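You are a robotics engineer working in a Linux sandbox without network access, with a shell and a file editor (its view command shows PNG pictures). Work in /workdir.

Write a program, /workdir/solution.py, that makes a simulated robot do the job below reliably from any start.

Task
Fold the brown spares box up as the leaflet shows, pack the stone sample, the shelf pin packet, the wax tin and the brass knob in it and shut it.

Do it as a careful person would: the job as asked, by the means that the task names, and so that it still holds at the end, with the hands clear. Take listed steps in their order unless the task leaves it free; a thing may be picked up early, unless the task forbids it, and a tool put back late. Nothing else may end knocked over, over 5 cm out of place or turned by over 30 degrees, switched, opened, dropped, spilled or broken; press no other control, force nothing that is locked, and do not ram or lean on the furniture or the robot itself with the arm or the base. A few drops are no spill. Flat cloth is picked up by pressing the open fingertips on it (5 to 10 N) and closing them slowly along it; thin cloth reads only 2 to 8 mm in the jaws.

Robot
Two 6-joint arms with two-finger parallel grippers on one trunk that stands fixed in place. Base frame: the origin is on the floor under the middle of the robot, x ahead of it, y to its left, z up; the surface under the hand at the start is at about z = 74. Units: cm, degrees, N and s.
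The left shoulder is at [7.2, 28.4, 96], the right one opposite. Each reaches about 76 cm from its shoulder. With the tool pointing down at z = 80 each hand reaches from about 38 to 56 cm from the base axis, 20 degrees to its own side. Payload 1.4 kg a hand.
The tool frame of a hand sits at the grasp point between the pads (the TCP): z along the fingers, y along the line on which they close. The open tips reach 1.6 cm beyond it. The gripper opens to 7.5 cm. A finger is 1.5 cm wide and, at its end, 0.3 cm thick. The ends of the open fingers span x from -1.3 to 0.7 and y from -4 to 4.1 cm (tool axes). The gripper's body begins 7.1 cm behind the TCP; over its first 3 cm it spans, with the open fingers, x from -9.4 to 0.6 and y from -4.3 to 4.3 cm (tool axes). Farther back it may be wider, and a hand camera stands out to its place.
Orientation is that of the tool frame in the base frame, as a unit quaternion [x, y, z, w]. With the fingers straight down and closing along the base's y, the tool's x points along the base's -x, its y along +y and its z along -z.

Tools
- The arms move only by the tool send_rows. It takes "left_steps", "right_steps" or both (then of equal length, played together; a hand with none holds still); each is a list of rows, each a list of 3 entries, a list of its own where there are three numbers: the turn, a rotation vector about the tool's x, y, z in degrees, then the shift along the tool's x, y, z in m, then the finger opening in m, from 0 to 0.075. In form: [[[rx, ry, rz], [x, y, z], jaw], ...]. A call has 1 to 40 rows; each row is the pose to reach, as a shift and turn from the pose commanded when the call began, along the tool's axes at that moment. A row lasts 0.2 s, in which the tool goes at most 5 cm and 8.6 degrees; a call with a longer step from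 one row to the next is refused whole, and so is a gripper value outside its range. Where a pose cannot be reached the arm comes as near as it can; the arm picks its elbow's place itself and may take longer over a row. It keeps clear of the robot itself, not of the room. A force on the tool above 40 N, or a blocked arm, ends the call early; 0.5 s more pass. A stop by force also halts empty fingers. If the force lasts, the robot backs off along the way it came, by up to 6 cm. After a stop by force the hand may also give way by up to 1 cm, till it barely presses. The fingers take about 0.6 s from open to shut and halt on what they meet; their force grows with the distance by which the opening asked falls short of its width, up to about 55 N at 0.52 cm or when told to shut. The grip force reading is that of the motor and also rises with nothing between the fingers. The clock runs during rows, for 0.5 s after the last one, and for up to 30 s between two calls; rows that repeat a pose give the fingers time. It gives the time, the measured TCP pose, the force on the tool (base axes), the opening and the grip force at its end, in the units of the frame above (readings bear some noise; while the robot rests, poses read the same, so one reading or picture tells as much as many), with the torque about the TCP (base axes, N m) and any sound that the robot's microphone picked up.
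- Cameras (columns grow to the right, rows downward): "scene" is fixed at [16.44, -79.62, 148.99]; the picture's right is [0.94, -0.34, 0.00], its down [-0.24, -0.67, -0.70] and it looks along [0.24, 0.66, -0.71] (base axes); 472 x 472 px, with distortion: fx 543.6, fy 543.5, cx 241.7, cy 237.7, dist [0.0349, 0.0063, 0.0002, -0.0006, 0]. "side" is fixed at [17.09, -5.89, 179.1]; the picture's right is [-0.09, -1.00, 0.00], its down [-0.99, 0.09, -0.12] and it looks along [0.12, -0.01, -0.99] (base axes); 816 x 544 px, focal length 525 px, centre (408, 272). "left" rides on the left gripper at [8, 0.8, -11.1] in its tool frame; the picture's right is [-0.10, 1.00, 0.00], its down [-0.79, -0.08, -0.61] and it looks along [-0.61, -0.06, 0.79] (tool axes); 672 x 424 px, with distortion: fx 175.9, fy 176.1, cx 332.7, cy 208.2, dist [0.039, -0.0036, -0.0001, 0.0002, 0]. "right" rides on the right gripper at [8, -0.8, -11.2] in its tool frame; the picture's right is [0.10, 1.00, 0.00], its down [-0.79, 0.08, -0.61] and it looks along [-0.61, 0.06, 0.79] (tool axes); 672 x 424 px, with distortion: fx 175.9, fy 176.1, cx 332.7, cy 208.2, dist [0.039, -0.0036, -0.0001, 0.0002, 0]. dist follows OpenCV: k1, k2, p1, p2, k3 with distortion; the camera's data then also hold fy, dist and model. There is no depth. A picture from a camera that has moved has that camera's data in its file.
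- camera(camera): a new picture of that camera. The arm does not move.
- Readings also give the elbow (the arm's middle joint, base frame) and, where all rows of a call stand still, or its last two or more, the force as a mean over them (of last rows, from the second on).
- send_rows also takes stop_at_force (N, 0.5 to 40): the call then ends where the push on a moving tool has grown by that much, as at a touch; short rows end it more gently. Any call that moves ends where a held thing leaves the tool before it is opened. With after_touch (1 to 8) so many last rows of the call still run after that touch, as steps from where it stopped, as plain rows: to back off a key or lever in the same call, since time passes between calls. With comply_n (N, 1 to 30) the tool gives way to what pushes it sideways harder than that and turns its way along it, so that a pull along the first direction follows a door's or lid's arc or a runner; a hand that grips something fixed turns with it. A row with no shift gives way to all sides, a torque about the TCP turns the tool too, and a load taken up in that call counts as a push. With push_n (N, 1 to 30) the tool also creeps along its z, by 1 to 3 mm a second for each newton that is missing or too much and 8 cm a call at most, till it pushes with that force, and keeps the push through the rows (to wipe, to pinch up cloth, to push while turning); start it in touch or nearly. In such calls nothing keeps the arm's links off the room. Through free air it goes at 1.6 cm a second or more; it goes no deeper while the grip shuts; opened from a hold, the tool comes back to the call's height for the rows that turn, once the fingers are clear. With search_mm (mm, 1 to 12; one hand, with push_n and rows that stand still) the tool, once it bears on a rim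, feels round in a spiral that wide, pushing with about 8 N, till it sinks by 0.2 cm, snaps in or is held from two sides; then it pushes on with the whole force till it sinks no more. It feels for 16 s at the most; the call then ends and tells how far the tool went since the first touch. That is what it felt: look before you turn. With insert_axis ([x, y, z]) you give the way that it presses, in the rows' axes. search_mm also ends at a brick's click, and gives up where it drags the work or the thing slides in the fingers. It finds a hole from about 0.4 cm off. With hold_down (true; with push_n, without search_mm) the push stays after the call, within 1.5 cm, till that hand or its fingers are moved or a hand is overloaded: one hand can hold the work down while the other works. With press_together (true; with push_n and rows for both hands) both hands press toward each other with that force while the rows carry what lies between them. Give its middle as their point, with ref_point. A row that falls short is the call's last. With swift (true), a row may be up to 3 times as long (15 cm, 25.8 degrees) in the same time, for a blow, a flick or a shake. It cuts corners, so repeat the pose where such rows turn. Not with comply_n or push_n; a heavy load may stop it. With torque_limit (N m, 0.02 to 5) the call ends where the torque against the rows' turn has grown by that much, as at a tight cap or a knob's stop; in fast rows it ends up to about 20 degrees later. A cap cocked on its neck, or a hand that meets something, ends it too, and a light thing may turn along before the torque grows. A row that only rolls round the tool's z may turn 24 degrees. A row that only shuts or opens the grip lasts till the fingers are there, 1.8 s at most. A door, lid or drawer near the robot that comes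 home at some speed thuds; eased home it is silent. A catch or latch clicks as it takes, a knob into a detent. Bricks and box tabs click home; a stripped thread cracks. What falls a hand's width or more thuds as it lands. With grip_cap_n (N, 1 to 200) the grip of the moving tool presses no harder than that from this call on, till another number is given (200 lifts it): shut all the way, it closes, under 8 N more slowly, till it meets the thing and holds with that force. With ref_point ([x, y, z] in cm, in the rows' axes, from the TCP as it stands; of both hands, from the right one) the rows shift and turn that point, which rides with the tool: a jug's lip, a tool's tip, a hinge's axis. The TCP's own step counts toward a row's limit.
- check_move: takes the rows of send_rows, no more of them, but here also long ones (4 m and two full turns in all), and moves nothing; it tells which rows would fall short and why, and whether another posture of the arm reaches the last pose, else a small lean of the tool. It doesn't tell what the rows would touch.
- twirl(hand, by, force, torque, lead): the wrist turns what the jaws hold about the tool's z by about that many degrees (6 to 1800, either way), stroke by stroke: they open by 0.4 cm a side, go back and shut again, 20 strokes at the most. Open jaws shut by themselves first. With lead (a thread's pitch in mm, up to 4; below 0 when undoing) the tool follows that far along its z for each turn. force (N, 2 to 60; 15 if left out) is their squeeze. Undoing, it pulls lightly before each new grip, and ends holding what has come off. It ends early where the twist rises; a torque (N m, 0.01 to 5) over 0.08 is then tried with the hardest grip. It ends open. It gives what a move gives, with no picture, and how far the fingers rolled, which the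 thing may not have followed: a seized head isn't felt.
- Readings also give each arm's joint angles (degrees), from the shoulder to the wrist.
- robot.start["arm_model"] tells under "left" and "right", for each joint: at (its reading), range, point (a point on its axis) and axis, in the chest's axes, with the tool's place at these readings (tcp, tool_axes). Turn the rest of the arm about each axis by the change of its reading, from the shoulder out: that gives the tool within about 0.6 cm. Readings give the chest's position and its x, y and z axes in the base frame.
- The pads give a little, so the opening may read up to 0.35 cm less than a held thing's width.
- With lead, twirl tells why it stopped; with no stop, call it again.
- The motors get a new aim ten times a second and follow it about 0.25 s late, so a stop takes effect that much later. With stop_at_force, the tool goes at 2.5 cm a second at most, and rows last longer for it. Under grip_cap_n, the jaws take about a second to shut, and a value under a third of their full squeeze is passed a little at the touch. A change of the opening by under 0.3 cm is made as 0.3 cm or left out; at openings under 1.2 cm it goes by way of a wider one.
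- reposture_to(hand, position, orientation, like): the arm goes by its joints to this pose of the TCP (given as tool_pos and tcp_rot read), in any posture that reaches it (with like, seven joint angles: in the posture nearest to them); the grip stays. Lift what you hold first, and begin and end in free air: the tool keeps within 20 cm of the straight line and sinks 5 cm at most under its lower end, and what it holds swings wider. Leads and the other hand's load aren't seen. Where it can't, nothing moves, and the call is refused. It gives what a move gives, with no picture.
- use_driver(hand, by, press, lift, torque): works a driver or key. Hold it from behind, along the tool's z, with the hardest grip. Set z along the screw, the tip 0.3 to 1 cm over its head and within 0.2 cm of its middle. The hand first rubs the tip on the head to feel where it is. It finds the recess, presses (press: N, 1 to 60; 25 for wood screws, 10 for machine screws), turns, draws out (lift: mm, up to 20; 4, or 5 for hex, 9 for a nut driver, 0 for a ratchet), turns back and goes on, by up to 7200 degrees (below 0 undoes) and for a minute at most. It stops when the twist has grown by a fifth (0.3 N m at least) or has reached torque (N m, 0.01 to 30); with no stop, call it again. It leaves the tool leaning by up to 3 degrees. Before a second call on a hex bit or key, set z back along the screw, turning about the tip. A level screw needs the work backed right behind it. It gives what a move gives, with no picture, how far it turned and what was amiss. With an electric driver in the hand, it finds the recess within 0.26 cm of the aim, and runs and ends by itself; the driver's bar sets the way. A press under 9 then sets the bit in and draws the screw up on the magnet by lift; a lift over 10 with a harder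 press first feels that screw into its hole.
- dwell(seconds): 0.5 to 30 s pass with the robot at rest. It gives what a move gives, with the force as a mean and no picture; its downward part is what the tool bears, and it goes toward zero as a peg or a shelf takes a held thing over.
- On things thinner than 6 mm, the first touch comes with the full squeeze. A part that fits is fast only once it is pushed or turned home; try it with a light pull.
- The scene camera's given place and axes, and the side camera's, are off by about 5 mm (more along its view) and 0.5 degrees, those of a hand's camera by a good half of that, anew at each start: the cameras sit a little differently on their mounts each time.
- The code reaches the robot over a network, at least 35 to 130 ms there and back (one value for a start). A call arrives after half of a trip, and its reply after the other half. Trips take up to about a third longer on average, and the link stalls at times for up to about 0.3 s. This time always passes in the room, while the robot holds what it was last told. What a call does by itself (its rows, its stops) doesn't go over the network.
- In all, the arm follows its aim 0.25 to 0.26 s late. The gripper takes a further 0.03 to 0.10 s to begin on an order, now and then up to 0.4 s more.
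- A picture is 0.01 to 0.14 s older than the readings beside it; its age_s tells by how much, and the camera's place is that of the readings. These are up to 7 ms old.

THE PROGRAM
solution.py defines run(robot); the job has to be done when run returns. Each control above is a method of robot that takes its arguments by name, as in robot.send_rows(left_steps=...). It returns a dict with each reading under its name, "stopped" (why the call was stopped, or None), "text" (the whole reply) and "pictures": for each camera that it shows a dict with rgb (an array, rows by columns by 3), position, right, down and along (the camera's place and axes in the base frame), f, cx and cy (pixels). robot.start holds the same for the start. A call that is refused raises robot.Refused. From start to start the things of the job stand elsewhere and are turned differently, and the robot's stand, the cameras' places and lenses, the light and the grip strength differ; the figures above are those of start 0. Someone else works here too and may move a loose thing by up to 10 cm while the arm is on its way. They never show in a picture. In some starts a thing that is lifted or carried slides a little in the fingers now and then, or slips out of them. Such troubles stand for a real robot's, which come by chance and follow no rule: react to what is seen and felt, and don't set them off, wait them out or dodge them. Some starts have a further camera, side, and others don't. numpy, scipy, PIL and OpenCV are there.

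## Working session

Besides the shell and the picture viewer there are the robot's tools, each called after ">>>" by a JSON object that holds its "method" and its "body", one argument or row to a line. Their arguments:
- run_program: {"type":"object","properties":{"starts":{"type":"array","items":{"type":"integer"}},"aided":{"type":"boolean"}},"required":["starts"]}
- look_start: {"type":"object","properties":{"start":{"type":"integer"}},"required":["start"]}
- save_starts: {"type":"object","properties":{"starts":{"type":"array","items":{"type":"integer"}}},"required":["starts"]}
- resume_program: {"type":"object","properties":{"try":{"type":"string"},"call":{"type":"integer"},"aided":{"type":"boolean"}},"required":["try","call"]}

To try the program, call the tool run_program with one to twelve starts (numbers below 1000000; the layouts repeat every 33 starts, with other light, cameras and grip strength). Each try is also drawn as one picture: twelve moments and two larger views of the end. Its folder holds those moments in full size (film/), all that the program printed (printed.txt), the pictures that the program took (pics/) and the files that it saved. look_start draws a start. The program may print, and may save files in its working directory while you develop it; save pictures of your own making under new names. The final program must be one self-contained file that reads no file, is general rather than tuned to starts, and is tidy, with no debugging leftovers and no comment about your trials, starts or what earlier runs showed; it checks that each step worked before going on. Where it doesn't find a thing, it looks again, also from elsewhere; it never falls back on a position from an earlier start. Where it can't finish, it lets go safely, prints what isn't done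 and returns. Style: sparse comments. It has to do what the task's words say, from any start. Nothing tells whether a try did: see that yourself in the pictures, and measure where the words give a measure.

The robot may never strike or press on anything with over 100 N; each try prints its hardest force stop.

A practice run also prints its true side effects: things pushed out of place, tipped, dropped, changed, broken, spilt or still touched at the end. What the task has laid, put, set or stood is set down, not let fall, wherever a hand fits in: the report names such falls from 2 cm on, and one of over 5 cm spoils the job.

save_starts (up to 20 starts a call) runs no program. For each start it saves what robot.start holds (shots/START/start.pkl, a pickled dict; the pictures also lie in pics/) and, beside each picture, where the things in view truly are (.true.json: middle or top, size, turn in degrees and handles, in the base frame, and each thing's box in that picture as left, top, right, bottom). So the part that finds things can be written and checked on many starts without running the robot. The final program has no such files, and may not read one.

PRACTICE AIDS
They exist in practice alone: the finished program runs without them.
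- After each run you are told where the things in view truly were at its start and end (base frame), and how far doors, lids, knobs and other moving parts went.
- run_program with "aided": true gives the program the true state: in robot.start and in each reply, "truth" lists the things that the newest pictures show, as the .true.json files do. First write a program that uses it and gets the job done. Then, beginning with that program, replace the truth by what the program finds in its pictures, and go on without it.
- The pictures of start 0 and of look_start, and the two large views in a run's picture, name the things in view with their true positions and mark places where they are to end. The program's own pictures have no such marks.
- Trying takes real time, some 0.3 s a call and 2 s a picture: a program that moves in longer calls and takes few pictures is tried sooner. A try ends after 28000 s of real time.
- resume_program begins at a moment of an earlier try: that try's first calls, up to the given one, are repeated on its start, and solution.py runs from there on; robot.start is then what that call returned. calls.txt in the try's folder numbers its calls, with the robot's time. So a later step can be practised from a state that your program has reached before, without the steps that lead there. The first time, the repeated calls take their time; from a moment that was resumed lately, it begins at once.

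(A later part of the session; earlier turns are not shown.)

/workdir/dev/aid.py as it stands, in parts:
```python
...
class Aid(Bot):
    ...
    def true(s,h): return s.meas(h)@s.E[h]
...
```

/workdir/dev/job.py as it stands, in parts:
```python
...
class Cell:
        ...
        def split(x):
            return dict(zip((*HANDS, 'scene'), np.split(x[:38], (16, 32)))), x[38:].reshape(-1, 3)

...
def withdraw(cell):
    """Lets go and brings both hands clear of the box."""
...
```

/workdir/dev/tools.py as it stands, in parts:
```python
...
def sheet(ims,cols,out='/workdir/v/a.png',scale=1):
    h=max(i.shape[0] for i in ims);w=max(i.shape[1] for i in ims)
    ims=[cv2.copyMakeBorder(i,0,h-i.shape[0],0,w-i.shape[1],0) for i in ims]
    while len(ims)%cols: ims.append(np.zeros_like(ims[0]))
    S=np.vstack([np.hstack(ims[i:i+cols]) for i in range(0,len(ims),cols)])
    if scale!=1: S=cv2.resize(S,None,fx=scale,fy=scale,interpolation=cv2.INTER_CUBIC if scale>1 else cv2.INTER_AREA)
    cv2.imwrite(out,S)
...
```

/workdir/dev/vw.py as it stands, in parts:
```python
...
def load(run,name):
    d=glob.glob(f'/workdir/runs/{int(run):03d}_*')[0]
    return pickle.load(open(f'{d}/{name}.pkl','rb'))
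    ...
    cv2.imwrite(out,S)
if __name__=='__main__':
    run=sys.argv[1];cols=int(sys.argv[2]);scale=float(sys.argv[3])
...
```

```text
truly, at the start (base frame, cm): brown spares box middle [39.9, 1.9, 74.1], turned -102.0 degrees; stone sample middle [51.2, 38.0, 74.9], turned -177.0 degrees; brown spares box inside top [40.1, 1.9, 74.2], turned -102.0 degrees; shelf pin packet middle [54.6, 23.2, 74.9], turned -106.0 degrees; wax tin middle [57.7, -26.0, 74.9], turned 52.0 degrees; brass knob middle [39.4, -15.6, 75.0], turned 8.0 degrees; brown spares box right front ear middle [27.8, -8.4, 74.1], turned to -0.0 degrees (shut 90.0, open 0.0); brown spares box right side middle [37.3, -10.5, 74.1], turned to 0.0 degrees (shut 90.0, open 0.0); brown spares box right back ear middle [46.5, -12.5, 74.1], turned to 0.0 degrees (shut 90.0, open 0.0); brown spares box front wall middle [30.6, 4.0, 74.1], turned to -0.0 degrees (shut 90.0, open 0.0); brown spares box wall top middle [27.8, 4.6, 74.1], turned to -0.0 degrees (shut 90.0, open 0.0); brown spares box inner wall middle [25.1, 5.1, 74.1], turned to -0.0 degrees (shut 90.0, open 0.0); brown spares box back wall middle [49.3, -0.1, 74.1], turned to -0.0 degrees (shut 90.0, open 0.0); brown spares box right lid wing middle [56.1, -13.6, 74.1], turned to 0.0 degrees (shut 90.0, open 0.0); brown spares box left front ear middle [33.2, 16.4, 74.1], turned to -0.0 degrees (shut 90.0, open 0.0); brown spares box lid middle [58.3, -2.0, 74.1], turned to 0.0 degrees (shut 90.0, open 0.0)
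truly, at the end (base frame, cm): brown spares box middle [39.9, 0.3, 74.1], turned -90.0 degrees; stone sample middle [42.5, 4.7, 75.1], turned 0.0 degrees; brown spares box inside top [40.0, 0.3, 74.2], turned -90.0 degrees; shelf pin packet middle [37.2, 5.2, 75.1], turned -91.0 degrees; wax tin middle [42.1, -4.5, 75.1], turned 129.0 degrees; brown spares box right side middle [39.9, -9.8, 76.7], turned to 89.5 degrees (shut 90.0, open 0.0); brown spares box left side middle [39.9, 10.4, 76.7], turned to 89.5 degrees (shut 90.0, open 0.0); brown spares box right lid wing middle [40.1, -9.3, 77.0], turned to 95.9 degrees (shut 90.0, open 0.0); brown spares box left lid wing middle [40.2, 9.8, 77.0], turned to 95.9 degrees (shut 90.0, open 0.0); brown spares box left front ear middle [33.2, 7.5, 76.7], turned to 89.6 degrees (shut 90.0, open 0.0); brown spares box right front ear middle [33.1, -6.9, 76.7], turned to 89.6 degrees (shut 90.0, open 0.0); brown spares box right back ear middle [46.6, -7.1, 76.7], turned to 89.5 degrees (shut 90.0, open 0.0); brown spares box left back ear middle [46.7, 7.6, 76.7], turned to 89.5 degrees (shut 90.0, open 0.0); brown spares box wall top middle [33.2, 0.3, 79.3], turned to 89.1 degrees (shut 90.0, open 0.0); brown spares box lid middle [40.4, 0.3, 79.0], turned to 94.2 degrees (shut 90.0, open 0.0); brown spares box inner wall middle [33.4, 0.3, 76.7], turned to 90.1 degrees (shut 90.0, open 0.0)
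truly, parts that move: brown spares box right front ear turns from 90 (shut) to 0 (open) degrees: -0 at the start, -27.2 to 145.1 on the way, 89.6 at the end; brown spares box right side turns from 90 (shut) to 0 (open) degrees: 0 at the start, 0 to 148.8 on the way, 89.5 at the end; brown spares box right back ear turns from 90 (shut) to 0 (open) degrees: 0 at the start, -27.1 to 146.1 on the way, 89.5 at the end; brown spares box front wall turns from 90 (shut) to 0 (open) degrees: -0 at the start, -0.1 to 90.5 on the way, 89.5 at the end; brown spares box wall top turns from 90 (shut) to 0 (open) degrees: -0 at the start, -0 to 135.4 on the way, 89.1 at the end; brown spares box inner wall turns from 90 (shut) to 0 (open) degrees: -0 at the start, -0 to 103.9 on the way, 90.1 at the end; brown spares box back wall turns from 90 (shut) to 0 (open) degrees: -0 at the start, -2.1 to 90.5 on the way, 88.5 at the end; brown spares box right lid wing turns from 90 (shut) to 0 (open) degrees: 0 at the start, 0 to 165.1 on the way, 95.9 at the end
pack the brass knob: the brass knob does not lie well in the box
pack the brass knob: the brass knob does not lie well in the box
The box is folded, packed and shut.

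start 89: the program ran to its end; ended at 494 s after 238 calls; force stops 0; side effects: none; picture: runs/079_start89/film.png
truly, at the start (base frame, cm): brown spares box middle [39.1, 3.3, 74.1], turned -87.0 degrees; stone sample middle [30.2, 27.3, 74.9], turned 141.0 degrees; brown spares box inside top [39.2, 3.3, 74.2], turned -87.0 degrees; shelf pin packet middle [42.7, 30.9, 74.9], turned -20.0 degrees; wax tin middle [51.6, -18.9, 74.9], turned -76.0 degrees; brass knob middle [42.5, -22.5, 75.0], turned 91.0 degrees; brown spares box left front ear middle [28.9, 15.5, 74.1], turned to -0.0 degrees (shut 90.0, open 0.0); brown spares box left side middle [38.5, 16.0, 74.1], turned to 0.0 degrees (shut 90.0, open 0.0); brown spares box front wall middle [29.5, 2.9, 74.1], turned to -0.0 degrees (shut 90.0, open 0.0); brown spares box wall top middle [26.7, 2.7, 74.1], turned to -0.0 degrees (shut 90.0, open 0.0); brown spares box inner wall middle [23.9, 2.6, 74.1], turned to -0.0 degrees (shut 90.0, open 0.0); brown spares box left back ear middle [48.0, 16.4, 74.1], turned to 0.0 degrees (shut 90.0, open 0.0); brown spares box back wall middle [48.7, 3.7, 74.1], turned to -0.0 degrees (shut 90.0, open 0.0); brown spares box right front ear middle [30.0, -9.8, 74.1], turned to -0.0 degrees (shut 90.0, open 0.0); brown spares box right side middle [39.7, -9.4, 74.1], turned to 0.0 degrees (shut 90.0, open 0.0); brown spares box left lid wing middle [57.7, 15.9, 74.1], turned to 0.0 degrees (shut 90.0, open 0.0)
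truly, at the end (base frame, cm): brown spares box middle [38.5, 36.5, 75.7], turned -41.0 degrees; stone sample middle [30.5, 30.4, 74.9], turned 90.0 degrees; brown spares box inside top [38.6, 36.6, 75.8], turned -41.0 degrees; wax tin middle [49.1, -27.5, 74.9], turned -54.0 degrees; brass knob middle [38.9, -29.6, 75.0], turned 81.0 degrees; brown spares box inner wall middle [30.5, 27.6, 81.2], turned to 0.6 degrees (shut 90.0, open 0.0); brown spares box wall top middle [30.7, 27.7, 78.4], turned to 65.4 degrees (shut 90.0, open 0.0); brown spares box right front ear middle [39.6, 26.6, 79.3], turned to 85.2 degrees (shut 90.0, open 0.0); brown spares box front wall middle [32.3, 29.5, 77.2], turned to 16.7 degrees (shut 90.0, open 0.0); brown spares box left front ear middle [28.4, 36.4, 78.8], turned to 84.4 degrees (shut 90.0, open 0.0); brown spares box right side middle [46.3, 29.9, 78.7], turned to 85.4 degrees (shut 90.0, open 0.0); brown spares box left side middle [30.8, 43.5, 77.9], turned to 84.0 degrees (shut 90.0, open 0.0); brown spares box right back ear middle [48.9, 36.9, 78.3], turned to 84.4 degrees (shut 90.0, open 0.0); brown spares box left back ear middle [37.5, 47.0, 77.8], turned to 83.2 degrees (shut 90.0, open 0.0); brown spares box back wall middle [44.9, 43.6, 75.1], turned to 0.9 degrees (shut 90.0, open 0.0); brown spares box lid middle [50.9, 50.5, 74.7], turned to 1.5 degrees (shut 90.0, open 0.0)
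truly, parts that move: brown spares box left front ear turns from 90 (shut) to 0 (open) degrees: -0 at the start, -25.8 to 145.2 on the way, 84.4 at the end; brown spares box left side turns from 90 (shut) to 0 (open) degrees: 0 at the start, 0 to 148.3 on the way, 84 at the end; brown spares box front wall turns from 90 (shut) to 0 (open) degrees: -0 at the start, -0 to 86.4 on the way, 16.7 at the end; brown spares box wall top turns from 90 (shut) to 0 (open) degrees: -0 at the start, -0 to 136.4 on the way, 65.4 at the end; brown spares box inner wall turns from 90 (shut) to 0 (open) degrees: -0 at the start, -0 to 15.1 on the way, 0.6 at the end; brown spares box left back ear turns from 90 (shut) to 0 (open) degrees: 0 at the start, -25.7 to 144.5 on the way, 83.2 at the end; brown spares box back wall turns from 90 (shut) to 0 (open) degrees: -0 at the start, -2.1 to 1.9 on the way, 0.9 at the end; brown spares box right front ear turns from 90 (shut) to 0 (open) degrees: -0 at the start, -19.1 to 146.4 on the way, 85.2 at the end
the left hand cannot reach [31.6  0.1 80.1]
crease the inner wall: the box is not seen well enough
Not done: crease the inner wall; put the front wall up and latch the inner wall; crease the back wall; put the back wall up; fold the left wing; fold the right wing; fold the flap; pack the stone sample; pack the shelf pin packet; pack the wax tin; pack the brass knob; shut the lid.
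```

```bash
cd /workdir
ls runs/079_start78 runs/079_start86; ls runs/079_start78/pics 2>/dev/null | wc -l; df -h /workdir | tail -1; sed -n 1,110p src/c_vision.py
```

```text
runs/079_start78:
calls.txt
film
film.png
pics
printed.txt
solution.py

runs/079_start86:
calls.txt
film
film.png
pics
printed.txt
solution.py
220
/dev/vda        252G  6.3G   75G   8% /


# ---------------------------------------------------------------- pictures

def table_grid(xs, ys, step, height=0):
    return np.dstack(np.meshgrid(np.arange(*xs, step, float), np.arange(*ys, step, float), TABLE + height))


def camera_pose(picture):
    return pose(squared_up(np.transpose([picture['right'], picture['down'], picture['along']])), picture['position'])


class View:
    """An undistorted picture as colour cues, measured against the colour of the table."""

    def __init__(self, picture, camera, hidden=(), white=None):
        self.camera = camera
        self.f = np.array([picture['f'], picture.get('fy', picture['f'])])
        self.centre = np.array([picture['cx'], picture['cy']])
        K = np.array([[self.f[0], 0, self.centre[0]], [0, self.f[1], self.centre[1]], [0, 0, 1]])
        rgb = np.dstack([picture['rgb'], np.ones_like(picture['rgb'][..., 0])]).astype(np.float32)
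        rgb = cv2.undistort(rgb, K, np.array(picture.get('dist', np.zeros(5)), float))
        known = (rgb[..., 3] > 0.99).astype(np.uint8)
        for points in hidden:
            self.paint(known, points, 0)
        self.known = cv2.erode(known, np.ones((7, 7), np.uint8), borderValue=0).astype(np.float32)
        r, g, b = np.log(cv2.GaussianBlur(rgb[..., :3], (0, 0), 0.7) + 3).transpose(2, 0, 1)
        self.cues = np.dstack([r - g, g - b, (r + g + b) / 3])
        self.white = self.table_colour() if white is None else white
        self.cues -= self.white
        card = np.clip(self.cues[..., 0] / 0.21 + self.cues[..., 1] / 0.53, -0.1, 1.1)
        sure = self.known * np.clip((self.cues[..., 2] + self.white[2] - 2.6) / 0.6, 0, 1)
        self.vote = cv2.resize(np.clip(4 * card - 2, -1, 1) * sure, None, fx=0.5, fy=0.5, interpolation=cv2.INTER_AREA)
        slopes = [cv2.Sobel(cv2.GaussianBlur(m, (0, 0), 0.6), cv2.CV_32F, *d, scale=1 / 8)
                  for m in (card, self.cues[..., 2]) for d in ((1, 0), (0, 1))]
        self.slopes = np.dstack(slopes) * self.known[..., None]

    def local(self, points):
        return (np.asarray(points, float) - self.camera[:3, 3]) @ self.camera[:3, :3]

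    def pixels(self, points):
        c = self.local(points)
        return self.centre + self.f * c[..., :2] / np.maximum(c[..., 2:], 1e-3)

    def rays(self, pixels):
        xy = (pixels - self.centre) / self.f
        return np.concatenate([xy, np.ones_like(xy[..., :1])], -1) @ self.camera[:3, :3].T

    def paint(self, canvas, points, value, scale=1.0):
        """Fills the outline of a convex solid."""
        c = self.local(points)
        ahead = c[:, 2] > 1.5
        if not ahead.any():
            return
        a, b = c[ahead][:, None], c[~ahead][None]
        c = np.r_[c[ahead], (a + (b - a) * (a[..., 2:] - 1.5) / (a[..., 2:] - b[..., 2:])).reshape(-1, 3)]
        uv = (self.centre + 0.5 + self.f * c[:, :2] / c[:, 2:]) * scale - 0.5
        cv2.fillConvexPoly(canvas, cv2.convexHull(np.round(uv * 16).astype(np.int32)), value, cv2.LINE_8, 4)

    @staticmethod
    def pick(image, pixels):
        uv = np.atleast_3d(pixels).astype(np.float32)
        return cv2.remap(image, uv[..., 0], uv[..., 1], cv2.INTER_LINEAR)

    def from_above(self, image, points):
        pixels = (self.pixels(points) + 0.5) * len(image) / len(self.known) - 0.5
        return self.pick(image, np.where(self.local(points)[..., 2:] > 1, pixels, -9).clip(-9, 9999))

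    def table_colour(self):
        grid = table_grid((28, 62), (-50, 50), 1)
        cues = self.from_above(self.cues, grid)[self.from_above(self.known, grid) > 0.99]
        if len(cues) < 100:
            return np.float32([0.05, 0.19, 5.1])
        cues = cues[cues[:, 2] >= np.percentile(cues[:, 2], 40)]
        cues = cues[cues[:, 0] < np.percentile(cues[:, 0], 20) + 0.07]
        unclipped = cues[cues[:, 2] < 5.4]
        return np.median(unclipped if len(unclipped) > 50 else cues, 0)


# ---------------------------------------------------------------- fitting the box to pictures

Edges = namedtuple('Edges', 'panel point pixel normal rim weight')


def first_hits(panels, origin, rays):
    """Index (-1 for none) and depth of the first panel on each ray."""
    o = np.einsum('pi,pij->pj', origin - panels[:, :3, 3], panels[:, :3, :3])
    d = rays @ panels[:, :3, :3]
    t = (CARD / 2 - o[:, 2:]) / (d[..., 2] + 1e-9)
    xy = o[:, None, :2] + t[..., None] * d[..., :2]
    inside = (BOUNDS[..., :2] @ xy.transpose(0, 2, 1) + BOUNDS[..., 2:]).max(1) <= 0
    t = np.where(inside & (t > 0), t, 1e6)
    depth = t.min(0)
    return np.where(depth < 1e6, t.argmin(0), -1), depth


def visible_edges(view, panels, among=None):
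    """The model's edge points that the view should show, against the background (rim) or other card."""
    keep = np.flatnonzero(np.ones(len(EDGE_PANEL)) if among is None else among[EDGE_PANEL])
    k = EDGE_PANEL[keep]
    R = panels[k, :3, :3]
    point = np.einsum('nij,nj->ni', R[..., :2], EDGE_POINT[keep]) + R[..., 2] * CARD / 2 + panels[k, :3, 3]
    along, out = (np.einsum('nij,nj->ni', R[..., :2], v[keep]) for v in (EDGE_ALONG, EDGE_OUT))
    sight = np.cross(along, point - view.camera[:3, 3])
    point += R[..., 2] * CARD * 0.4 * np.tanh(3 * (sight * R[..., 2]).sum(1) / ((sight * out).sum(1) + 1e-9))[:, None]
    pixel, depth = view.pixels(point), view.local(point)[:, 2]
    tangent = (view.pixels(point + 0.1 * along) - pixel) * 8
    length = norm(tangent, axis=1) + 1e-9
    normal = np.c_[tangent[:, 1], -tangent[:, 0]] / length[:, None]
    normal *= np.sign(((view.pixels(point + 0.1 * out) - pixel) * normal).sum(1))[:, None]
```

```bash
cd /workdir; sed -n 225,359p src/c_vision.py; ls dev/*.py | tr '\n' ' '
```

```text
    for name in spans:
        angles.setdefault(name, 0)
    for size in (1.0, 0.5):
        x, _ = climb(lambda x: area_score(views, placed(box @ pose(rz(x[2]), (x[0], x[1], 0)), angles)),
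                     (0, 0, 0), (size, size, 3 * size))
        box = box @ pose(rz(x[2]), (x[0], x[1], 0))
        for name, (low, high) in spans.items():
            scan(name, sweep(low, high, 4))
        box, angles, support = refine(views, box, angles, list(spans), ON_TABLE, (0.1, 0.25), (6, 4, 3))
    return box, angles, support


def blank_guesses(views):
    """The likeliest pose of the flat blank, and the likeliest one that is turned end for end."""
    grid = table_grid((0, 90), (-60, 60), 1)
    votes = sum(view.from_above(view.vote, grid) for view in views).clip(-2, 2)
    found = []
    for yaw in range(0, 360, 3):
        stencil = np.zeros((65, 65), np.float32)
        for corners in CORNERS:
            cv2.fillConvexPoly(stencil, np.int32(((corners @ rz(yaw).T)[:, :2] + 32) * 16), 1, cv2.LINE_8, 4)
        score = cv2.filter2D(votes, -1, stencil, borderType=cv2.BORDER_CONSTANT)
        found.append((score.max(), yaw, grid.reshape(-1, 3)[score.argmax(), :2]))
    best = max(found, key=lambda f: f[0])
    other = max((f for f in found if abs(wrap(f[1] - best[1])) > 160), key=lambda f: f[0])
    return [flat(*xy, yaw) for _, yaw, xy in (best, other)]


def align(view, box, rough):
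    """Moves the view's camera till the flat blank fits. Gives the edge points that fit, and those that should."""
    start, panels = view.camera, placed(box, {})

    def score(x):
        view.camera = nudged(start, x)
        return area_score([view], panels)
    if rough:
        view.camera = nudged(start, climb(score, np.zeros(6), (1, 1, 0.3, 2, 2, 2))[0])
    support = refine([view], box, {}, [], [1e-3] * 6, (1.5, 4), (10, 8, 6, 4, 3, 3))[2]
    return sum(support.values())


# ---------------------------------------------------------------- finding the things and the leaflet

# size: width (in the jaws), length, height; pinch: height of the fingertips, least and most opening, force in N;
# slot: the X of its row in the box, and the turn of the hand there
Thing = namedtuple('Thing', 'size round pinch slot')
THINGS = {
    'stone sample': Thing((5, 7, 1.8), False, (0.5, 4.4, 5.4, 25), (2.4, 90)),
    'shelf pin packet': Thing((5.4, 4, 1.8), False, (0.5, 3.4, 5.8, 8), (-2.9, 0)),
    'wax tin': Thing((5, 5, 1.9), True, (0.5, 4.4, 5.4, 15), (2.4, 90)),
    'brass knob': Thing((3.4, 3.4, 2), True, (1.15, 1.1, 3.6, 20), (-2.9, 0)),
}


def ramp(x, zero, one):
    return np.clip((x - zero) / (one - zero), 0, 1)


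def likeness(view, name):
    """How much each pixel looks like the thing (0 to 1); with no name, like the table or the card."""
    red, yellow, light = cv2.split(view.cues)
    if name == 'stone sample':
        return ramp(light, -0.5, -0.75) * ramp(abs(red + 0.02), 0.2, 0.1) * ramp(yellow, -0.03, -0.1)
    if name == 'shelf pin packet':
        return ramp(red + yellow, -0.25, -0.55)
    if name == 'wax tin':
        return ramp(yellow, -0.02, -0.08) * ramp(red, -0.2, -0.1) * ramp(light, -0.85, -0.55)
    if name == 'brass knob':
        return ramp(yellow - 0.5 * red, 0.2, 0.38)
    return ramp(yellow, -0.09, -0.03) * ramp(light, -1.2, -0.8) * ramp(yellow - 0.5 * red, 0.38, 0.2)


def solid(name):
    """Corners of the thing, with its width along y."""
    (width, length, height), is_round = THINGS[name][:2]
    if not is_round:
        return np.array([(x * length / 2, y * width / 2, z) for x in (-1, 1) for y in (-1, 1) for z in (0, height)])
    rings = ((1.5, 0), (1.7, 0.4), (0.8, 2)) if name == 'brass knob' else ((2.45, 1.1), (2.45, 1.9))
    return np.array([(r * cos(a), r * sin(a), z) for r, z in rings for a in range(0, 360, 20)])


def radius(name):
    return norm(solid(name)[:, :2], axis=1).max()


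def disc(reach, size):
    return (np.hypot(*np.mgrid[-size:size + 1, -size:size + 1]) <= reach).astype(np.float32)


def find_thing(views, name, xs=(19, 76), ys=(-56, 56)):
    """The thing's pose on the table, or None."""
    width, length, height = THINGS[name].size
    grid = table_grid((xs[0] - 8, xs[1] + 8), (ys[0] - 8, ys[1] + 8), 0.5, 0.6 * height)
    maps = [likeness(view, name) * view.known for view in views]
    sums = np.zeros((*grid.shape[:2], 3), np.float32)
    for view, like in zip(views, maps):
        weight = np.minimum(1, 40 / norm(grid - view.camera[:3, 3], axis=2, keepdims=True)) ** 2
        sums += weight * view.from_above(np.dstack([like, likeness(view, None) * view.known, view.known]), grid)
    core, ring = disc(min(width, length) - 0.6, 16), disc(2 * radius(name) + 5, 16) - disc(2 * radius(name) + 2, 16)
    inside, around = (cv2.filter2D(sums, -1, k / k.sum()) for k in (core, ring))
    score = inside[..., 0] / (inside[..., 2] + 0.04) * ramp(around[..., 1] / (around[..., 2] + 0.02), 0.3, 0.9)
    score = score[16:-16, 16:-16]
    if score.max() < 0.3:
        return None
    spot = grid[16:-16, 16:-16].reshape(-1, 3)[score.argmax()]
    corners, votes = solid(name), [2 * like - view.known for view, like in zip(views, maps)]

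    def cover(x, images):
        total = 0
        for view, image in zip(views, images):
            canvas = np.zeros(image.shape, np.uint8)
            view.paint(canvas, apply(flat(*x), corners), 1)
            total += cv2.mean(image, canvas)[0] * cv2.countNonZero(canvas)
        return total
    turns = [0] if THINGS[name].round else range(0, 180, 15)
    x = max(((*spot[:2], yaw) for yaw in turns), key=lambda x: cover(x, votes))
    x = climb(lambda x: cover(x, votes), x, (0.5, 0.5, 8), 4)[0]
    share = cover(x, maps) / max(cover(x, [view.known for view in views]), 60)
    return flat(*x) if share > 0.55 else None


def table_map(views, grid):
    """The share of the views in which each point looks like bare table or card."""
    sums = sum(view.from_above(np.dstack([likeness(view, None) * view.known, view.known]), grid) for view in views)
    return sums[..., 0] / (sums[..., 1] + 0.1)


def leaflet_foot(views, beyond):
    """The x at which the free table ends ahead of the robot; it is known to be free up to beyond."""
    grid = table_grid((beyond, 90), (-14, 14), 0.25)
    known = sum(view.from_above(view.known, grid) for view in views).sum(0)
    other = sum(view.from_above(view.known * ramp(view.cues[..., 1], -0.01, -0.06), grid) for view in views).sum(0)
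    ends = (other > 0.3 * known) | (known < 20)
    lasting = np.convolve(ends, np.ones(6), 'valid') == 6
    return grid[0, lasting.argmax() if lasting.any() else -1, 0]
dev/aid.py dev/arm.py dev/base.py dev/cam.py dev/dry.py dev/dry2.py dev/e1.py dev/e2.py dev/e3.py dev/ed.py dev/exp.py dev/exp_lid.py dev/fake.py dev/flatfit.py dev/harness.py dev/job.py dev/job_061.py dev/job_062.py dev/job_063.py dev/job_076.py dev/job_079.py dev/kin.py dev/model.py dev/steps.py dev/t1.py dev/t10.py dev/t11.py dev/t12.py dev/t13.py dev/t14.py dev/t15.py dev/t16.py dev/t17.py dev/t18.py dev/t19.py dev/t2.py dev/t20.py dev/t21.py dev/t22.py dev/t23.py dev/t24.py dev/t25.py dev/t26.py dev/t27.py dev/t28.py dev/t29.py dev/t3.py dev/t30.py dev/t31.py dev/t32.py dev/t33.py dev/t4.py dev/t5.py dev/t6.py dev/t7.py dev/t8.py dev/t9.py dev/tools.py dev/truths.py dev/vw.py 
```

```bash
cd /workdir; ls runs/079_start78/pics | head -24 | tr '\n' ' '; echo; cat runs/079_start78/pics/$(ls runs/079_start78/pics | grep json | sed -n 6p); echo; ls -d runs/*/pics | wc -l; ls runs/*/p*.pkl | wc -l; ls shots | tr '\n' ' '; head -30 runs/079_start78/calls.txt | tr '\n' ';'; cat dev/tools.py | head -70
```

```text
000_left.json 000_left.png 000_right.json 000_right.png 000_scene.json 000_scene.png 000_side.json 000_side.png 003_scene.json 003_scene.png 005_left.json 005_left.png 006_right.json 006_right.png 008_left.json 008_left.png 009_right.json 009_right.png 012_left.json 012_left.png 013_right.json 013_right.png 015_left.json 015_left.png 
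{"position": [24.72, 17.8, 110.89], "right": [0.0957, 0.9954, 0.007], "down": [0.7921, -0.0805, 0.6051], "along": [0.6029, -0.0523, -0.7961], "f": 175.9, "cx": 332.7, "cy": 208.2, "fy": 176.1, "dist": [0.039, -0.0036, -0.0001, 0.0002, 0], "model": "radial", "age_s": 0.034}
17
4666
0 1 10 11 12 13 14 15 16 17 18 19 2 20 21 22 23 24 25 26 27 28 29 3 30 31 32 4 5 6 7 8 9 1 1.0 s reposture_to;2 1.9 s reposture_to;3 2.0 s camera;4 3.3 s send_rows;5 3.5 s camera;6 3.6 s camera;7 5.7 s send_rows;8 5.8 s camera;9 6.0 s camera;10 8.5 s send_rows;11 8.6 s camera;12 8.7 s camera;13 12.9 s send_rows;14 13.0 s camera;15 13.2 s camera;16 13.3 s camera;17 22.1 s send_rows;18 22.2 s camera;19 22.4 s camera;20 22.5 s camera;21 24.7 s send_rows;22 24.8 s camera;23 24.9 s camera;24 25.1 s camera;25 27.7 s send_rows;26 27.8 s camera;27 28.0 s camera;28 28.1 s camera;29 32.5 s send_rows;30 32.6 s camera;import sys,pickle,glob,time,numpy as np,cv2
sys.path.insert(0,'/workdir/dev')
import job
from job import *
np.set_printoptions(precision=2,suppress=True,linewidth=170)
TN={'front wall':'front','wall top':'top','inner wall':'inner','back wall':'back','lid flap':'flap','left lid wing':'left wing','right lid wing':'right wing'}
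def true_box(truth):
    t=truth['brown spares box']; return flat(*t['centre'][:2],t['yaw']+90)
def true_angles(truth): return {TN.get(n,n):t['now'] for n,t in truth.items() if 'now' in t}
def short(n): return ''.join(w[0] for w in n.split()).upper() if ' ' in n else n
def fmt(A,names=None): return ' '.join(f'{short(n)}:{A.get(n,0):.0f}' for n in (names if names is not None else A))
def draw(view,pic,box,angles):
    K=np.array([[view.f[0],0,view.centre[0]],[0,view.f[1],view.centre[1]],[0,0,1]])
    im=cv2.undistort(np.ascontiguousarray(pic['rgb'][:,:,::-1]),K,np.array(pic.get('dist',np.zeros(5)),float))
    im[view.known<.5]=im[view.known<.5]//2+np.uint8([40,0,0])
    if box is not None:
        e=visible_edges(view,placed(box,angles))
        for p,r in zip(e.pixel,e.rim): cv2.circle(im,(int(p[0]*16),int(p[1]*16)),16,(0,255,0) if r else (255,255,0),-1,cv2.LINE_AA,4)
    return im
def sheet(ims,cols,out='/workdir/v/a.png',scale=1):
    h=max(i.shape[0] for i in ims);w=max(i.shape[1] for i in ims)
    ims=[cv2.copyMakeBorder(i,0,h-i.shape[0],0,w-i.shape[1],0) for i in ims]
    while len(ims)%cols: ims.append(np.zeros_like(ims[0]))
    S=np.vstack([np.hstack(ims[i:i+cols]) for i in range(0,len(ims),cols)])
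    if scale!=1: S=cv2.resize(S,None,fx=scale,fy=scale,interpolation=cv2.INTER_CUBIC if scale>1 else cv2.INTER_AREA)
    cv2.imwrite(out,S)
def shots(run,pat=None):
    out=[]
    for f in sorted(glob.glob(f'/workdir/runs/{run}*/p[0-9]*.pkl')):
        d=pickle.load(open(f,'rb')); d['file']=f; d['n']=int(f.split('/p')[-1][:-4])
        if pat is None or (d['n'] in pat if not isinstance(pat,str) else d['where'].startswith(pat)): out.append(d)
    return out
def view_of(d,arms=None,scene=None):
    hid=[BEAM]; A=d['arms']
    if arms:
        for h in HANDS: A[h].errors=arms[h].errors
    for h,a in A.items():
        g,l=a.silhouette(); hid+=g if h==d['cam'] else g+l
    s=d['shot']; cam=d['camera']
    if arms: cam=nudged(s.nominal,scene) if d['cam']=='scene' else A[d['cam']].true_camera(s.q,s.reading,s.nominal,A[d['cam']].errors)
    return View(d['p'],cam,hid,d['white'])
def state(run,name): return pickle.load(open(glob.glob(f'/workdir/runs/{run}*/{name}.st')[0],'rb'))
def show(run,ns,cols=3,scale=.7,model='true'):
    ims=[]
    for d in shots(run,ns):
        v=view_of(d); T=d['truth']
        im=draw(v,d['p'],*((None,0) if not model else (true_box(T),true_angles(T)) if model=='true' else (d['box'],d['angles'])))
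        cv2.putText(im,f"{d['file'].split('/')[-2][9:]} {d['n']} {d['where']}",(3,16),0,.55,(0,255,255),1); ims.append(im[:424])
    sheet(ims,cols,scale=scale)
```

```bash
cd /workdir; cat > dev/pv.py <<'X'
# pictures of a real-file run: pv.py RUN_START cols scale n1 n2 ...
import sys,glob,json,cv2,numpy as np
from tools import *
def load_pic(run,n):
    f=glob.glob(f'/workdir/runs/{run}/pics/{n:03d}_*.png')[0]; p=json.load(open(f[:-3]+'json')); p['rgb']=cv2.imread(f)[:,:,::-1].copy(); p['cam']=f.split('_')[-1][:-4]; p['n']=n
    return p
def all_pics(run): return [int(f.split('/')[-1].split('_')[0]) for f in sorted(glob.glob(f'/workdir/runs/{run}/pics/*.png'),key=lambda f:int(f.split('/')[-1].split('_')[0])) if '/000_' not in f]
if __name__=='__main__':
    ims=[]
    for n in sys.argv[4:]:
        p=load_pic(sys.argv[1],int(n)); im=p['rgb'][:424,:,::-1].copy(); cv2.putText(im,f"{n} {p['cam']}",(3,20),0,.7,(0,255,255),2); ims.append(im)
    sheet(ims,int(sys.argv[2]),scale=float(sys.argv[3]))
X
cd dev; python3 pv.py 079_start78 3 0.6 5 8 11 14 16 6
```

```text
Traceback (most recent call last):
  File "/workdir/dev/pv.py", line 11, in <module>
    p=load_pic(sys.argv[1],int(n)); im=p['rgb'][:424,:,::-1].copy(); cv2.putText(im,f"{n} {p['cam']}",(3,20),0,.7,(0,255,255),2); ims.append(im)
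  File "/workdir/dev/pv.py", line 5, in load_pic
    f=glob.glob(f'/workdir/runs/{run}/pics/{n:03d}_*.png')[0]; p=json.load(open(f[:-3]+'json')); p['rgb']=cv2.imread(f)[:,:,::-1].copy(); p['cam']=f.split('_')[-1][:-4]; p['n']=n
      ~~~~~~~~~~~~~~~~~~~~~~~~~~~~~~~~~~~~~~~~~~~~~~~~~~~~^^^
IndexError: list index out of range
```

View /workdir/v/a.png

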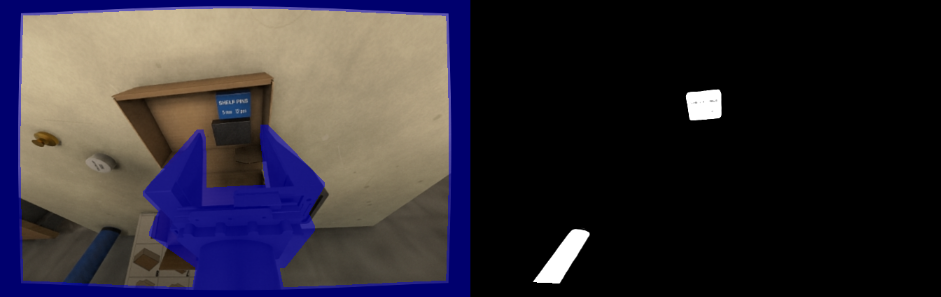

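```bash
cd /workdir; ls runs/079_start78/pics | grep png | tr '\n' ' ' | cut -c1-500; echo; cd dev; python3 - <<'X'
from pv import *
ns=all_pics('079_start78')[:10]; ims=[]
for n in ns:
    p=load_pic('079_start78',n)
    if p['cam']=='right' and len(ims)>1: continue
    im=p['rgb'][:424,:,::-1].copy(); cv2.putText(im,f"{n} {p['cam']}",(3,20),0,.7,(0,255,255),2); ims.append(im)
sheet(ims[:6],3,scale=.62)
X
```

```text
000_left.png 000_right.png 000_scene.png 000_side.png 003_scene.png 005_left.png 006_right.png 008_left.png 009_right.png 012_left.png 013_right.png 015_left.png 016_right.png 017_scene.png 020_left.png 021_right.png 022_scene.png 024_left.png 025_right.png 026_scene.png 028_left.png 029_right.png 030_scene.png 032_left.png 033_right.png 034_scene.png 044_left.png 045_right.png 046_scene.png 048_left.png 049_right.png 050_scene.png 052_left.png 053_right.png 054_scene.png 056_left.png 057_right.
```

View /workdir/v/a.png

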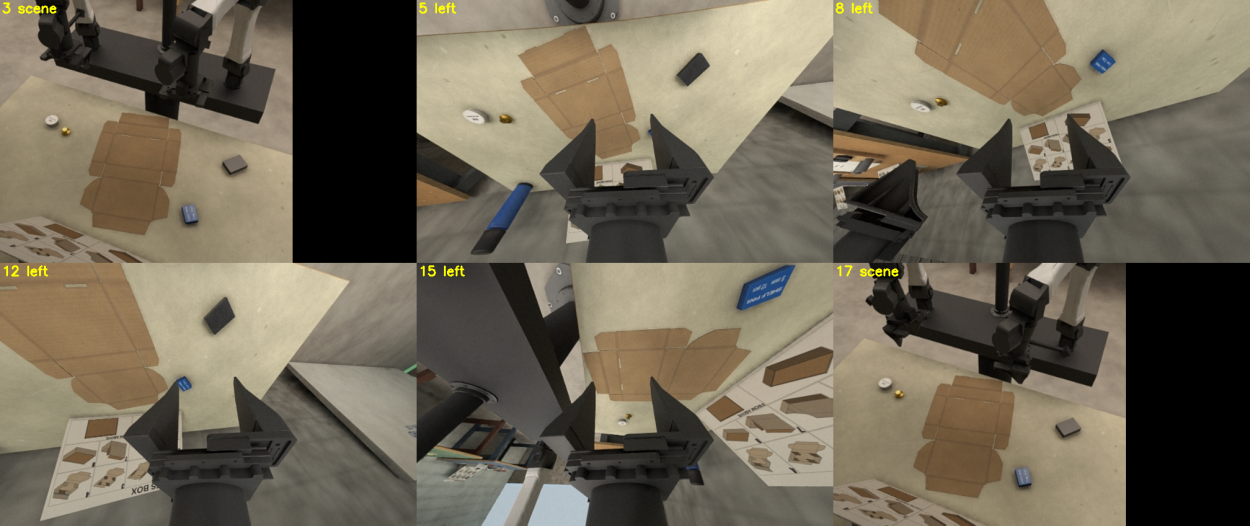

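```bash
cd /workdir/dev; cat > /tmp/ls.py <<'X'
import sys
from pv import *
run=sys.argv[1]; a,b=map(int,sys.argv[2:4])
for n in all_pics(run):
    if a<=n<=b:
        f=glob.glob(f'/workdir/runs/{run}/pics/{n:03d}_*.json')[0]; p=json.load(open(f)); c=f.split('_')[-1][0]
        print(f"{n}{c}"+('' if c=='s' else ':'+','.join(f'{x:.0f}' for x in p['position'])),end=' ')
print()
X
for a in "079_start85 375 450" "079_start86 335 400" "079_start87 400 470"; do echo "== $a"; PYTHONPATH=.:$PYTHONPATH python3 /tmp/ls.py $a; done
```

```text
== 079_start85 375 450
381l:35,29,99 382r:35,-28,99 384l:24,22,100 385r:25,-21,99 386s 389l:21,30,96 391l:21,30,90 401l:38,12,95 405l:32,29,97 407l:32,29,90 417l:33,6,95 420r:34,-35,96 423l:25,18,111 424r:25,-17,111 425s 428r:35,-34,96 431l:25,18,111 432r:25,-17,111 433s 436r:35,-36,96 439l:25,18,111 440r:25,-17,111 441s 444r:34,-35,96 447l:25,18,111 448r:25,-17,111 449s 
== 079_start86 335 400
336r:31,-29,98 337s 357l:36,29,98 358r:34,-29,98 360l:25,22,99 361r:24,-21,99 362s 365l:32,31,96 367l:32,31,90 377l:38,13,95 381l:21,34,96 383l:21,34,90 393l:32,2,95 396r:30,-31,97 398r:30,-31,91 
== 079_start87 400 470
401l:47,23,96 403l:48,24,90 413l:33,2,95 423l:35,30,98 424r:36,-28,98 426l:25,22,99 427r:25,-21,100 428s 430l:25,18,111 431r:25,-17,111 432s 435r:28,-4,96 437r:28,-3,91 446r:32,-5,96 449r:36,-31,96 451r:36,-31,90 462r:37,-13,95 465l:25,18,111 466r:25,-17,111 467s 
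```

```bash
cd /workdir/dev; python3 - <<'X'
from pv import *
ims=[]
for run,ns in (('079_start85',(420,424,425)),('079_start86',(396,398)),('079_start87',(462,466,467))):
    if run.endswith('86'): ns=[n for n in all_pics(run) if 400<n][:4]; print(ns); ns=[ns[0],ns[2],ns[3]]
    for n in ns:
        p=load_pic(run,n); im=p['rgb'][:424,:,::-1].copy(); cv2.putText(im,f"{run[-2:]}: {n} {p['cam']}",(3,20),0,.7,(0,255,255),2); ims.append(im)
sheet(ims,3,scale=.66)
X
```

```text
[409, 412, 413, 414]
```

View /workdir/v/a.png

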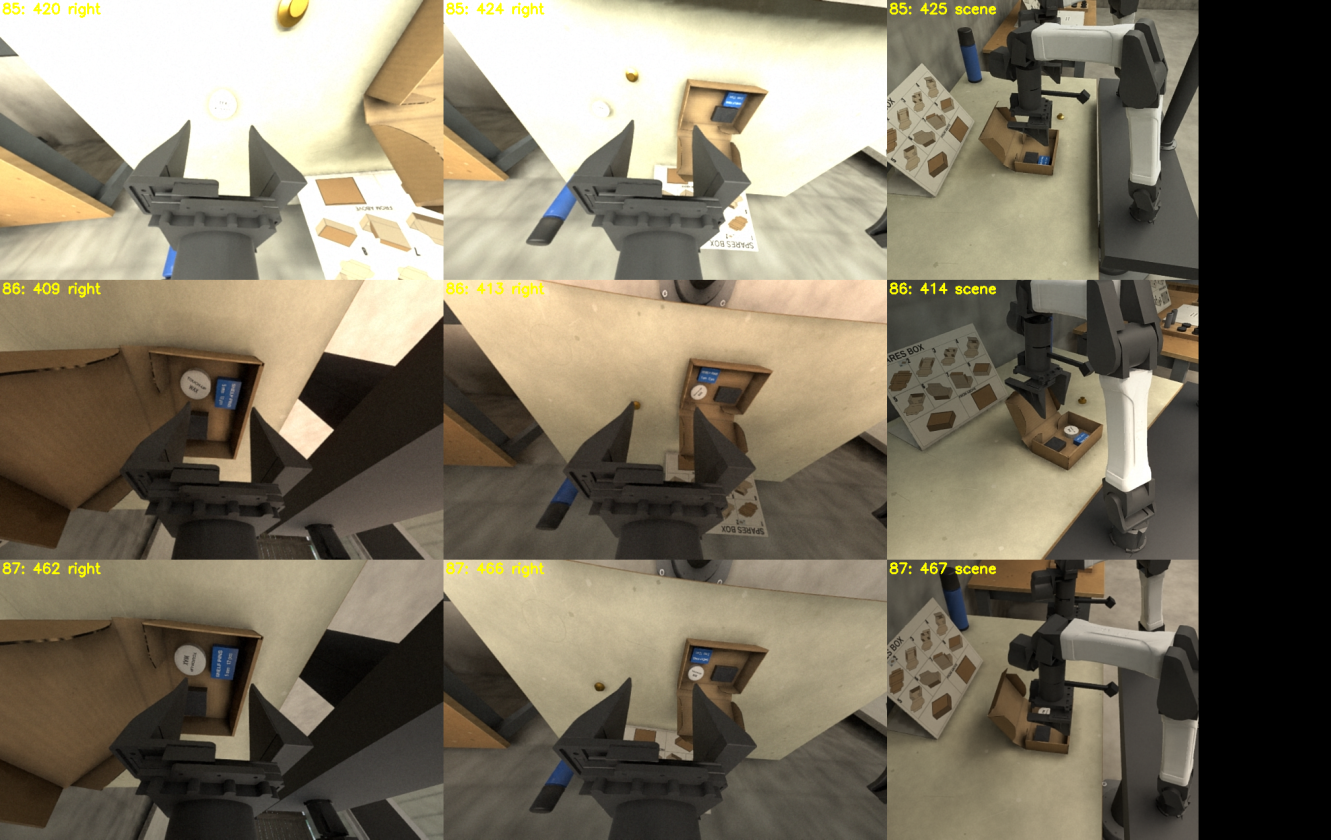

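>>> {"method": "save_starts", "body": {
  "starts": [1000,1001,1002,1003,1004,1005,1006,1007,1008,1009,1010,1011,1012,1013,1014,1015,1016,1017,1018,1019]
}}

```text
shots/1000: start.pkl, pics/000_scene.true.json, pics/000_right.true.json, pics/000_left.true.json, pics/000_side.true.json
shots/1001: start.pkl, pics/000_scene.true.json, pics/000_right.true.json, pics/000_left.true.json, pics/000_side.true.json
shots/1002: start.pkl, pics/000_scene.true.json, pics/000_right.true.json, pics/000_left.true.json, pics/000_side.true.json
shots/1003: start.pkl, pics/000_scene.true.json, pics/000_right.true.json, pics/000_left.true.json, pics/000_side.true.json
shots/1004: start.pkl, pics/000_scene.true.json, pics/000_right.true.json, pics/000_left.true.json, pics/000_side.true.json
shots/1005: start.pkl, pics/000_scene.true.json, pics/000_right.true.json, pics/000_left.true.json, pics/000_side.true.json
shots/1006: start.pkl, pics/000_scene.true.json, pics/000_right.true.json, pics/000_left.true.json, pics/000_side.true.json
shots/1007: start.pkl, pics/000_scene.true.json, pics/000_right.true.json, pics/000_left.true.json, pics/000_side.true.json
shots/1008: start.pkl, pics/000_scene.true.json, pics/000_right.true.json, pics/000_left.true.json, pics/000_side.true.json
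shots/1009: start.pkl, pics/000_scene.true.json, pics/000_right.true.json, pics/000_left.true.json, pics/000_side.true.json
shots/1010: start.pkl, pics/000_scene.true.json, pics/000_right.true.json, pics/000_left.true.json, pics/000_side.true.json
shots/1011: start.pkl, pics/000_scene.true.json, pics/000_right.true.json, pics/000_left.true.json, pics/000_side.true.json
shots/1012: start.pkl, pics/000_scene.true.json, pics/000_right.true.json, pics/000_left.true.json, pics/000_side.true.json
shots/1013: start.pkl, pics/000_scene.true.json, pics/000_right.true.json, pics/000_left.true.json, pics/000_side.true.json
shots/1014: start.pkl, pics/000_scene.true.json, pics/000_right.true.json, pics/000_left.true.json, pics/000_side.true.json
shots/1015: start.pkl, pics/000_scene.true.json, pics/000_right.true.json, pics/000_left.true.json, pics/000_side.true.json
shots/1016: start.pkl, pics/000_scene.true.json, pics/000_right.true.json, pics/000_left.true.json, pics/000_side.true.json
shots/1017: start.pkl, pics/000_scene.true.json, pics/000_right.true.json, pics/000_left.true.json, pics/000_side.true.json
shots/1018: start.pkl, pics/000_scene.true.json, pics/000_right.true.json, pics/000_left.true.json, pics/000_side.true.json
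shots/1019: start.pkl, pics/000_scene.true.json, pics/000_right.true.json, pics/000_left.true.json, pics/000_side.true.json
```

```bash
cd /workdir
ls shots/3; ls shots/3/pics; python3 -c "
import json;d=json.load(open('/workdir/shots/3/pics/000_right.true.json'));print(type(d));print(json.dumps(d)[:900])"
```

```text
pics
start.pkl
000_left.json
000_left.png
000_left.true.json
000_right.json
000_right.png
000_right.true.json
000_scene.json
000_scene.png
000_scene.true.json
000_side.json
000_side.png
000_side.true.json
<class 'dict'>
{"time_s": 0.0, "things": [{"name": "brown spares box", "centre": [38.6, 6.3, 74.1], "size": [20.2, 13.9, 0.2], "yaw": -104.0, "tilt": 0, "foot_top_z": [74.0, 74.2], "box": [360, 113, 502, 209]}, {"name": "stone sample", "centre": [30.1, 42.1, 74.9], "size": [5.0, 7.0, 1.8], "yaw": -121.0, "tilt": 0, "foot_top_z": [74.0, 75.8], "box": [657, 105, 695, 148]}, {"name": "brown spares box inside", "top": [38.8, 6.2, 74.2], "size": [17.6, 10.6], "yaw": -104.0}, {"name": "shelf pin packet", "centre": [40.6, 33.7, 74.9], "size": [5.4, 4.0, 1.8], "yaw": -18.0, "tilt": 0, "foot_top_z": [74.0, 75.8], "box": [550, 163, 612, 199]}, {"name": "wax tin", "centre": [29.2, -24.7, 74.9], "size": [5.0, 5.0, 1.9], "yaw": 9.0, "tilt": 0, "foot_top_z": [74.0, 75.9], "box": [226, 93, 264, 131]}, {"name": "brass knob", "centre": [40.8, -20.0, 75.0], "size": [3.4, 3.4, 2.0], "yaw": -154.0, "tilt": 0, "foot_top_z"
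```

>>> {"method": "save_starts", "body": {
  "starts": [1020,1021,1022,1023,1024,1025,1026,1027,1028,1029,1030,1031,1032,1033,1034,1035,1036,1037,1038,1039]
}}

```text
shots/1020: start.pkl, pics/000_scene.true.json, pics/000_right.true.json, pics/000_left.true.json, pics/000_side.true.json
shots/1021: start.pkl, pics/000_scene.true.json, pics/000_right.true.json, pics/000_left.true.json, pics/000_side.true.json
shots/1022: start.pkl, pics/000_scene.true.json, pics/000_right.true.json, pics/000_left.true.json, pics/000_side.true.json
shots/1023: start.pkl, pics/000_scene.true.json, pics/000_right.true.json, pics/000_left.true.json, pics/000_side.true.json
shots/1024: start.pkl, pics/000_scene.true.json, pics/000_right.true.json, pics/000_left.true.json, pics/000_side.true.json
shots/1025: start.pkl, pics/000_scene.true.json, pics/000_right.true.json, pics/000_left.true.json, pics/000_side.true.json
shots/1026: start.pkl, pics/000_scene.true.json, pics/000_right.true.json, pics/000_left.true.json, pics/000_side.true.json
shots/1027: start.pkl, pics/000_scene.true.json, pics/000_right.true.json, pics/000_left.true.json, pics/000_side.true.json
shots/1028: start.pkl, pics/000_scene.true.json, pics/000_right.true.json, pics/000_left.true.json, pics/000_side.true.json
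shots/1029: start.pkl, pics/000_scene.true.json, pics/000_right.true.json, pics/000_left.true.json, pics/000_side.true.json
shots/1030: start.pkl, pics/000_scene.true.json, pics/000_right.true.json, pics/000_left.true.json, pics/000_side.true.json
shots/1031: start.pkl, pics/000_scene.true.json, pics/000_right.true.json, pics/000_left.true.json, pics/000_side.true.json
shots/1032: start.pkl, pics/000_scene.true.json, pics/000_right.true.json, pics/000_left.true.json, pics/000_side.true.json
shots/1033: start.pkl, pics/000_scene.true.json, pics/000_right.true.json, pics/000_left.true.json, pics/000_side.true.json
shots/1034: start.pkl, pics/000_scene.true.json, pics/000_right.true.json, pics/000_left.true.json, pics/000_side.true.json
shots/1035: start.pkl, pics/000_scene.true.json, pics/000_right.true.json, pics/000_left.true.json, pics/000_side.true.json
shots/1036: start.pkl, pics/000_scene.true.json, pics/000_right.true.json, pics/000_left.true.json, pics/000_side.true.json
shots/1037: start.pkl, pics/000_scene.true.json, pics/000_right.true.json, pics/000_left.true.json, pics/000_side.true.json
shots/1038: start.pkl, pics/000_scene.true.json, pics/000_right.true.json, pics/000_left.true.json, pics/000_side.true.json
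shots/1039: start.pkl, pics/000_scene.true.json, pics/000_right.true.json, pics/000_left.true.json, pics/000_side.true.json
```

>>> {"method": "save_starts", "body": {
  "starts": [1040,1041,1042,1043,1044,1045,1046,1047,1048,1049,1050,1051,1052,1053,1054,1055,1056,1057,1058,1059]
}}

```text
shots/1040: start.pkl, pics/000_scene.true.json, pics/000_right.true.json, pics/000_left.true.json, pics/000_side.true.json
shots/1041: start.pkl, pics/000_scene.true.json, pics/000_right.true.json, pics/000_left.true.json, pics/000_side.true.json
shots/1042: start.pkl, pics/000_scene.true.json, pics/000_right.true.json, pics/000_left.true.json, pics/000_side.true.json
shots/1043: start.pkl, pics/000_scene.true.json, pics/000_right.true.json, pics/000_left.true.json, pics/000_side.true.json
shots/1044: start.pkl, pics/000_scene.true.json, pics/000_right.true.json, pics/000_left.true.json, pics/000_side.true.json
shots/1045: start.pkl, pics/000_scene.true.json, pics/000_right.true.json, pics/000_left.true.json, pics/000_side.true.json
shots/1046: start.pkl, pics/000_scene.true.json, pics/000_right.true.json, pics/000_left.true.json, pics/000_side.true.json
shots/1047: start.pkl, pics/000_scene.true.json, pics/000_right.true.json, pics/000_left.true.json, pics/000_side.true.json
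shots/1048: start.pkl, pics/000_scene.true.json, pics/000_right.true.json, pics/000_left.true.json, pics/000_side.true.json
shots/1049: start.pkl, pics/000_scene.true.json, pics/000_right.true.json, pics/000_left.true.json, pics/000_side.true.json
shots/1050: start.pkl, pics/000_scene.true.json, pics/000_right.true.json, pics/000_left.true.json, pics/000_side.true.json
shots/1051: start.pkl, pics/000_scene.true.json, pics/000_right.true.json, pics/000_left.true.json, pics/000_side.true.json
shots/1052: start.pkl, pics/000_scene.true.json, pics/000_right.true.json, pics/000_left.true.json, pics/000_side.true.json
shots/1053: start.pkl, pics/000_scene.true.json, pics/000_right.true.json, pics/000_left.true.json, pics/000_side.true.json
shots/1054: start.pkl, pics/000_scene.true.json, pics/000_right.true.json, pics/000_left.true.json, pics/000_side.true.json
shots/1055: start.pkl, pics/000_scene.true.json, pics/000_right.true.json, pics/000_left.true.json, pics/000_side.true.json
shots/1056: start.pkl, pics/000_scene.true.json, pics/000_right.true.json, pics/000_left.true.json, pics/000_side.true.json
shots/1057: start.pkl, pics/000_scene.true.json, pics/000_right.true.json, pics/000_left.true.json, pics/000_side.true.json
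shots/1058: start.pkl, pics/000_scene.true.json, pics/000_right.true.json, pics/000_left.true.json, pics/000_side.true.json
shots/1059: start.pkl, pics/000_scene.true.json, pics/000_right.true.json, pics/000_left.true.json, pics/000_side.true.json
```

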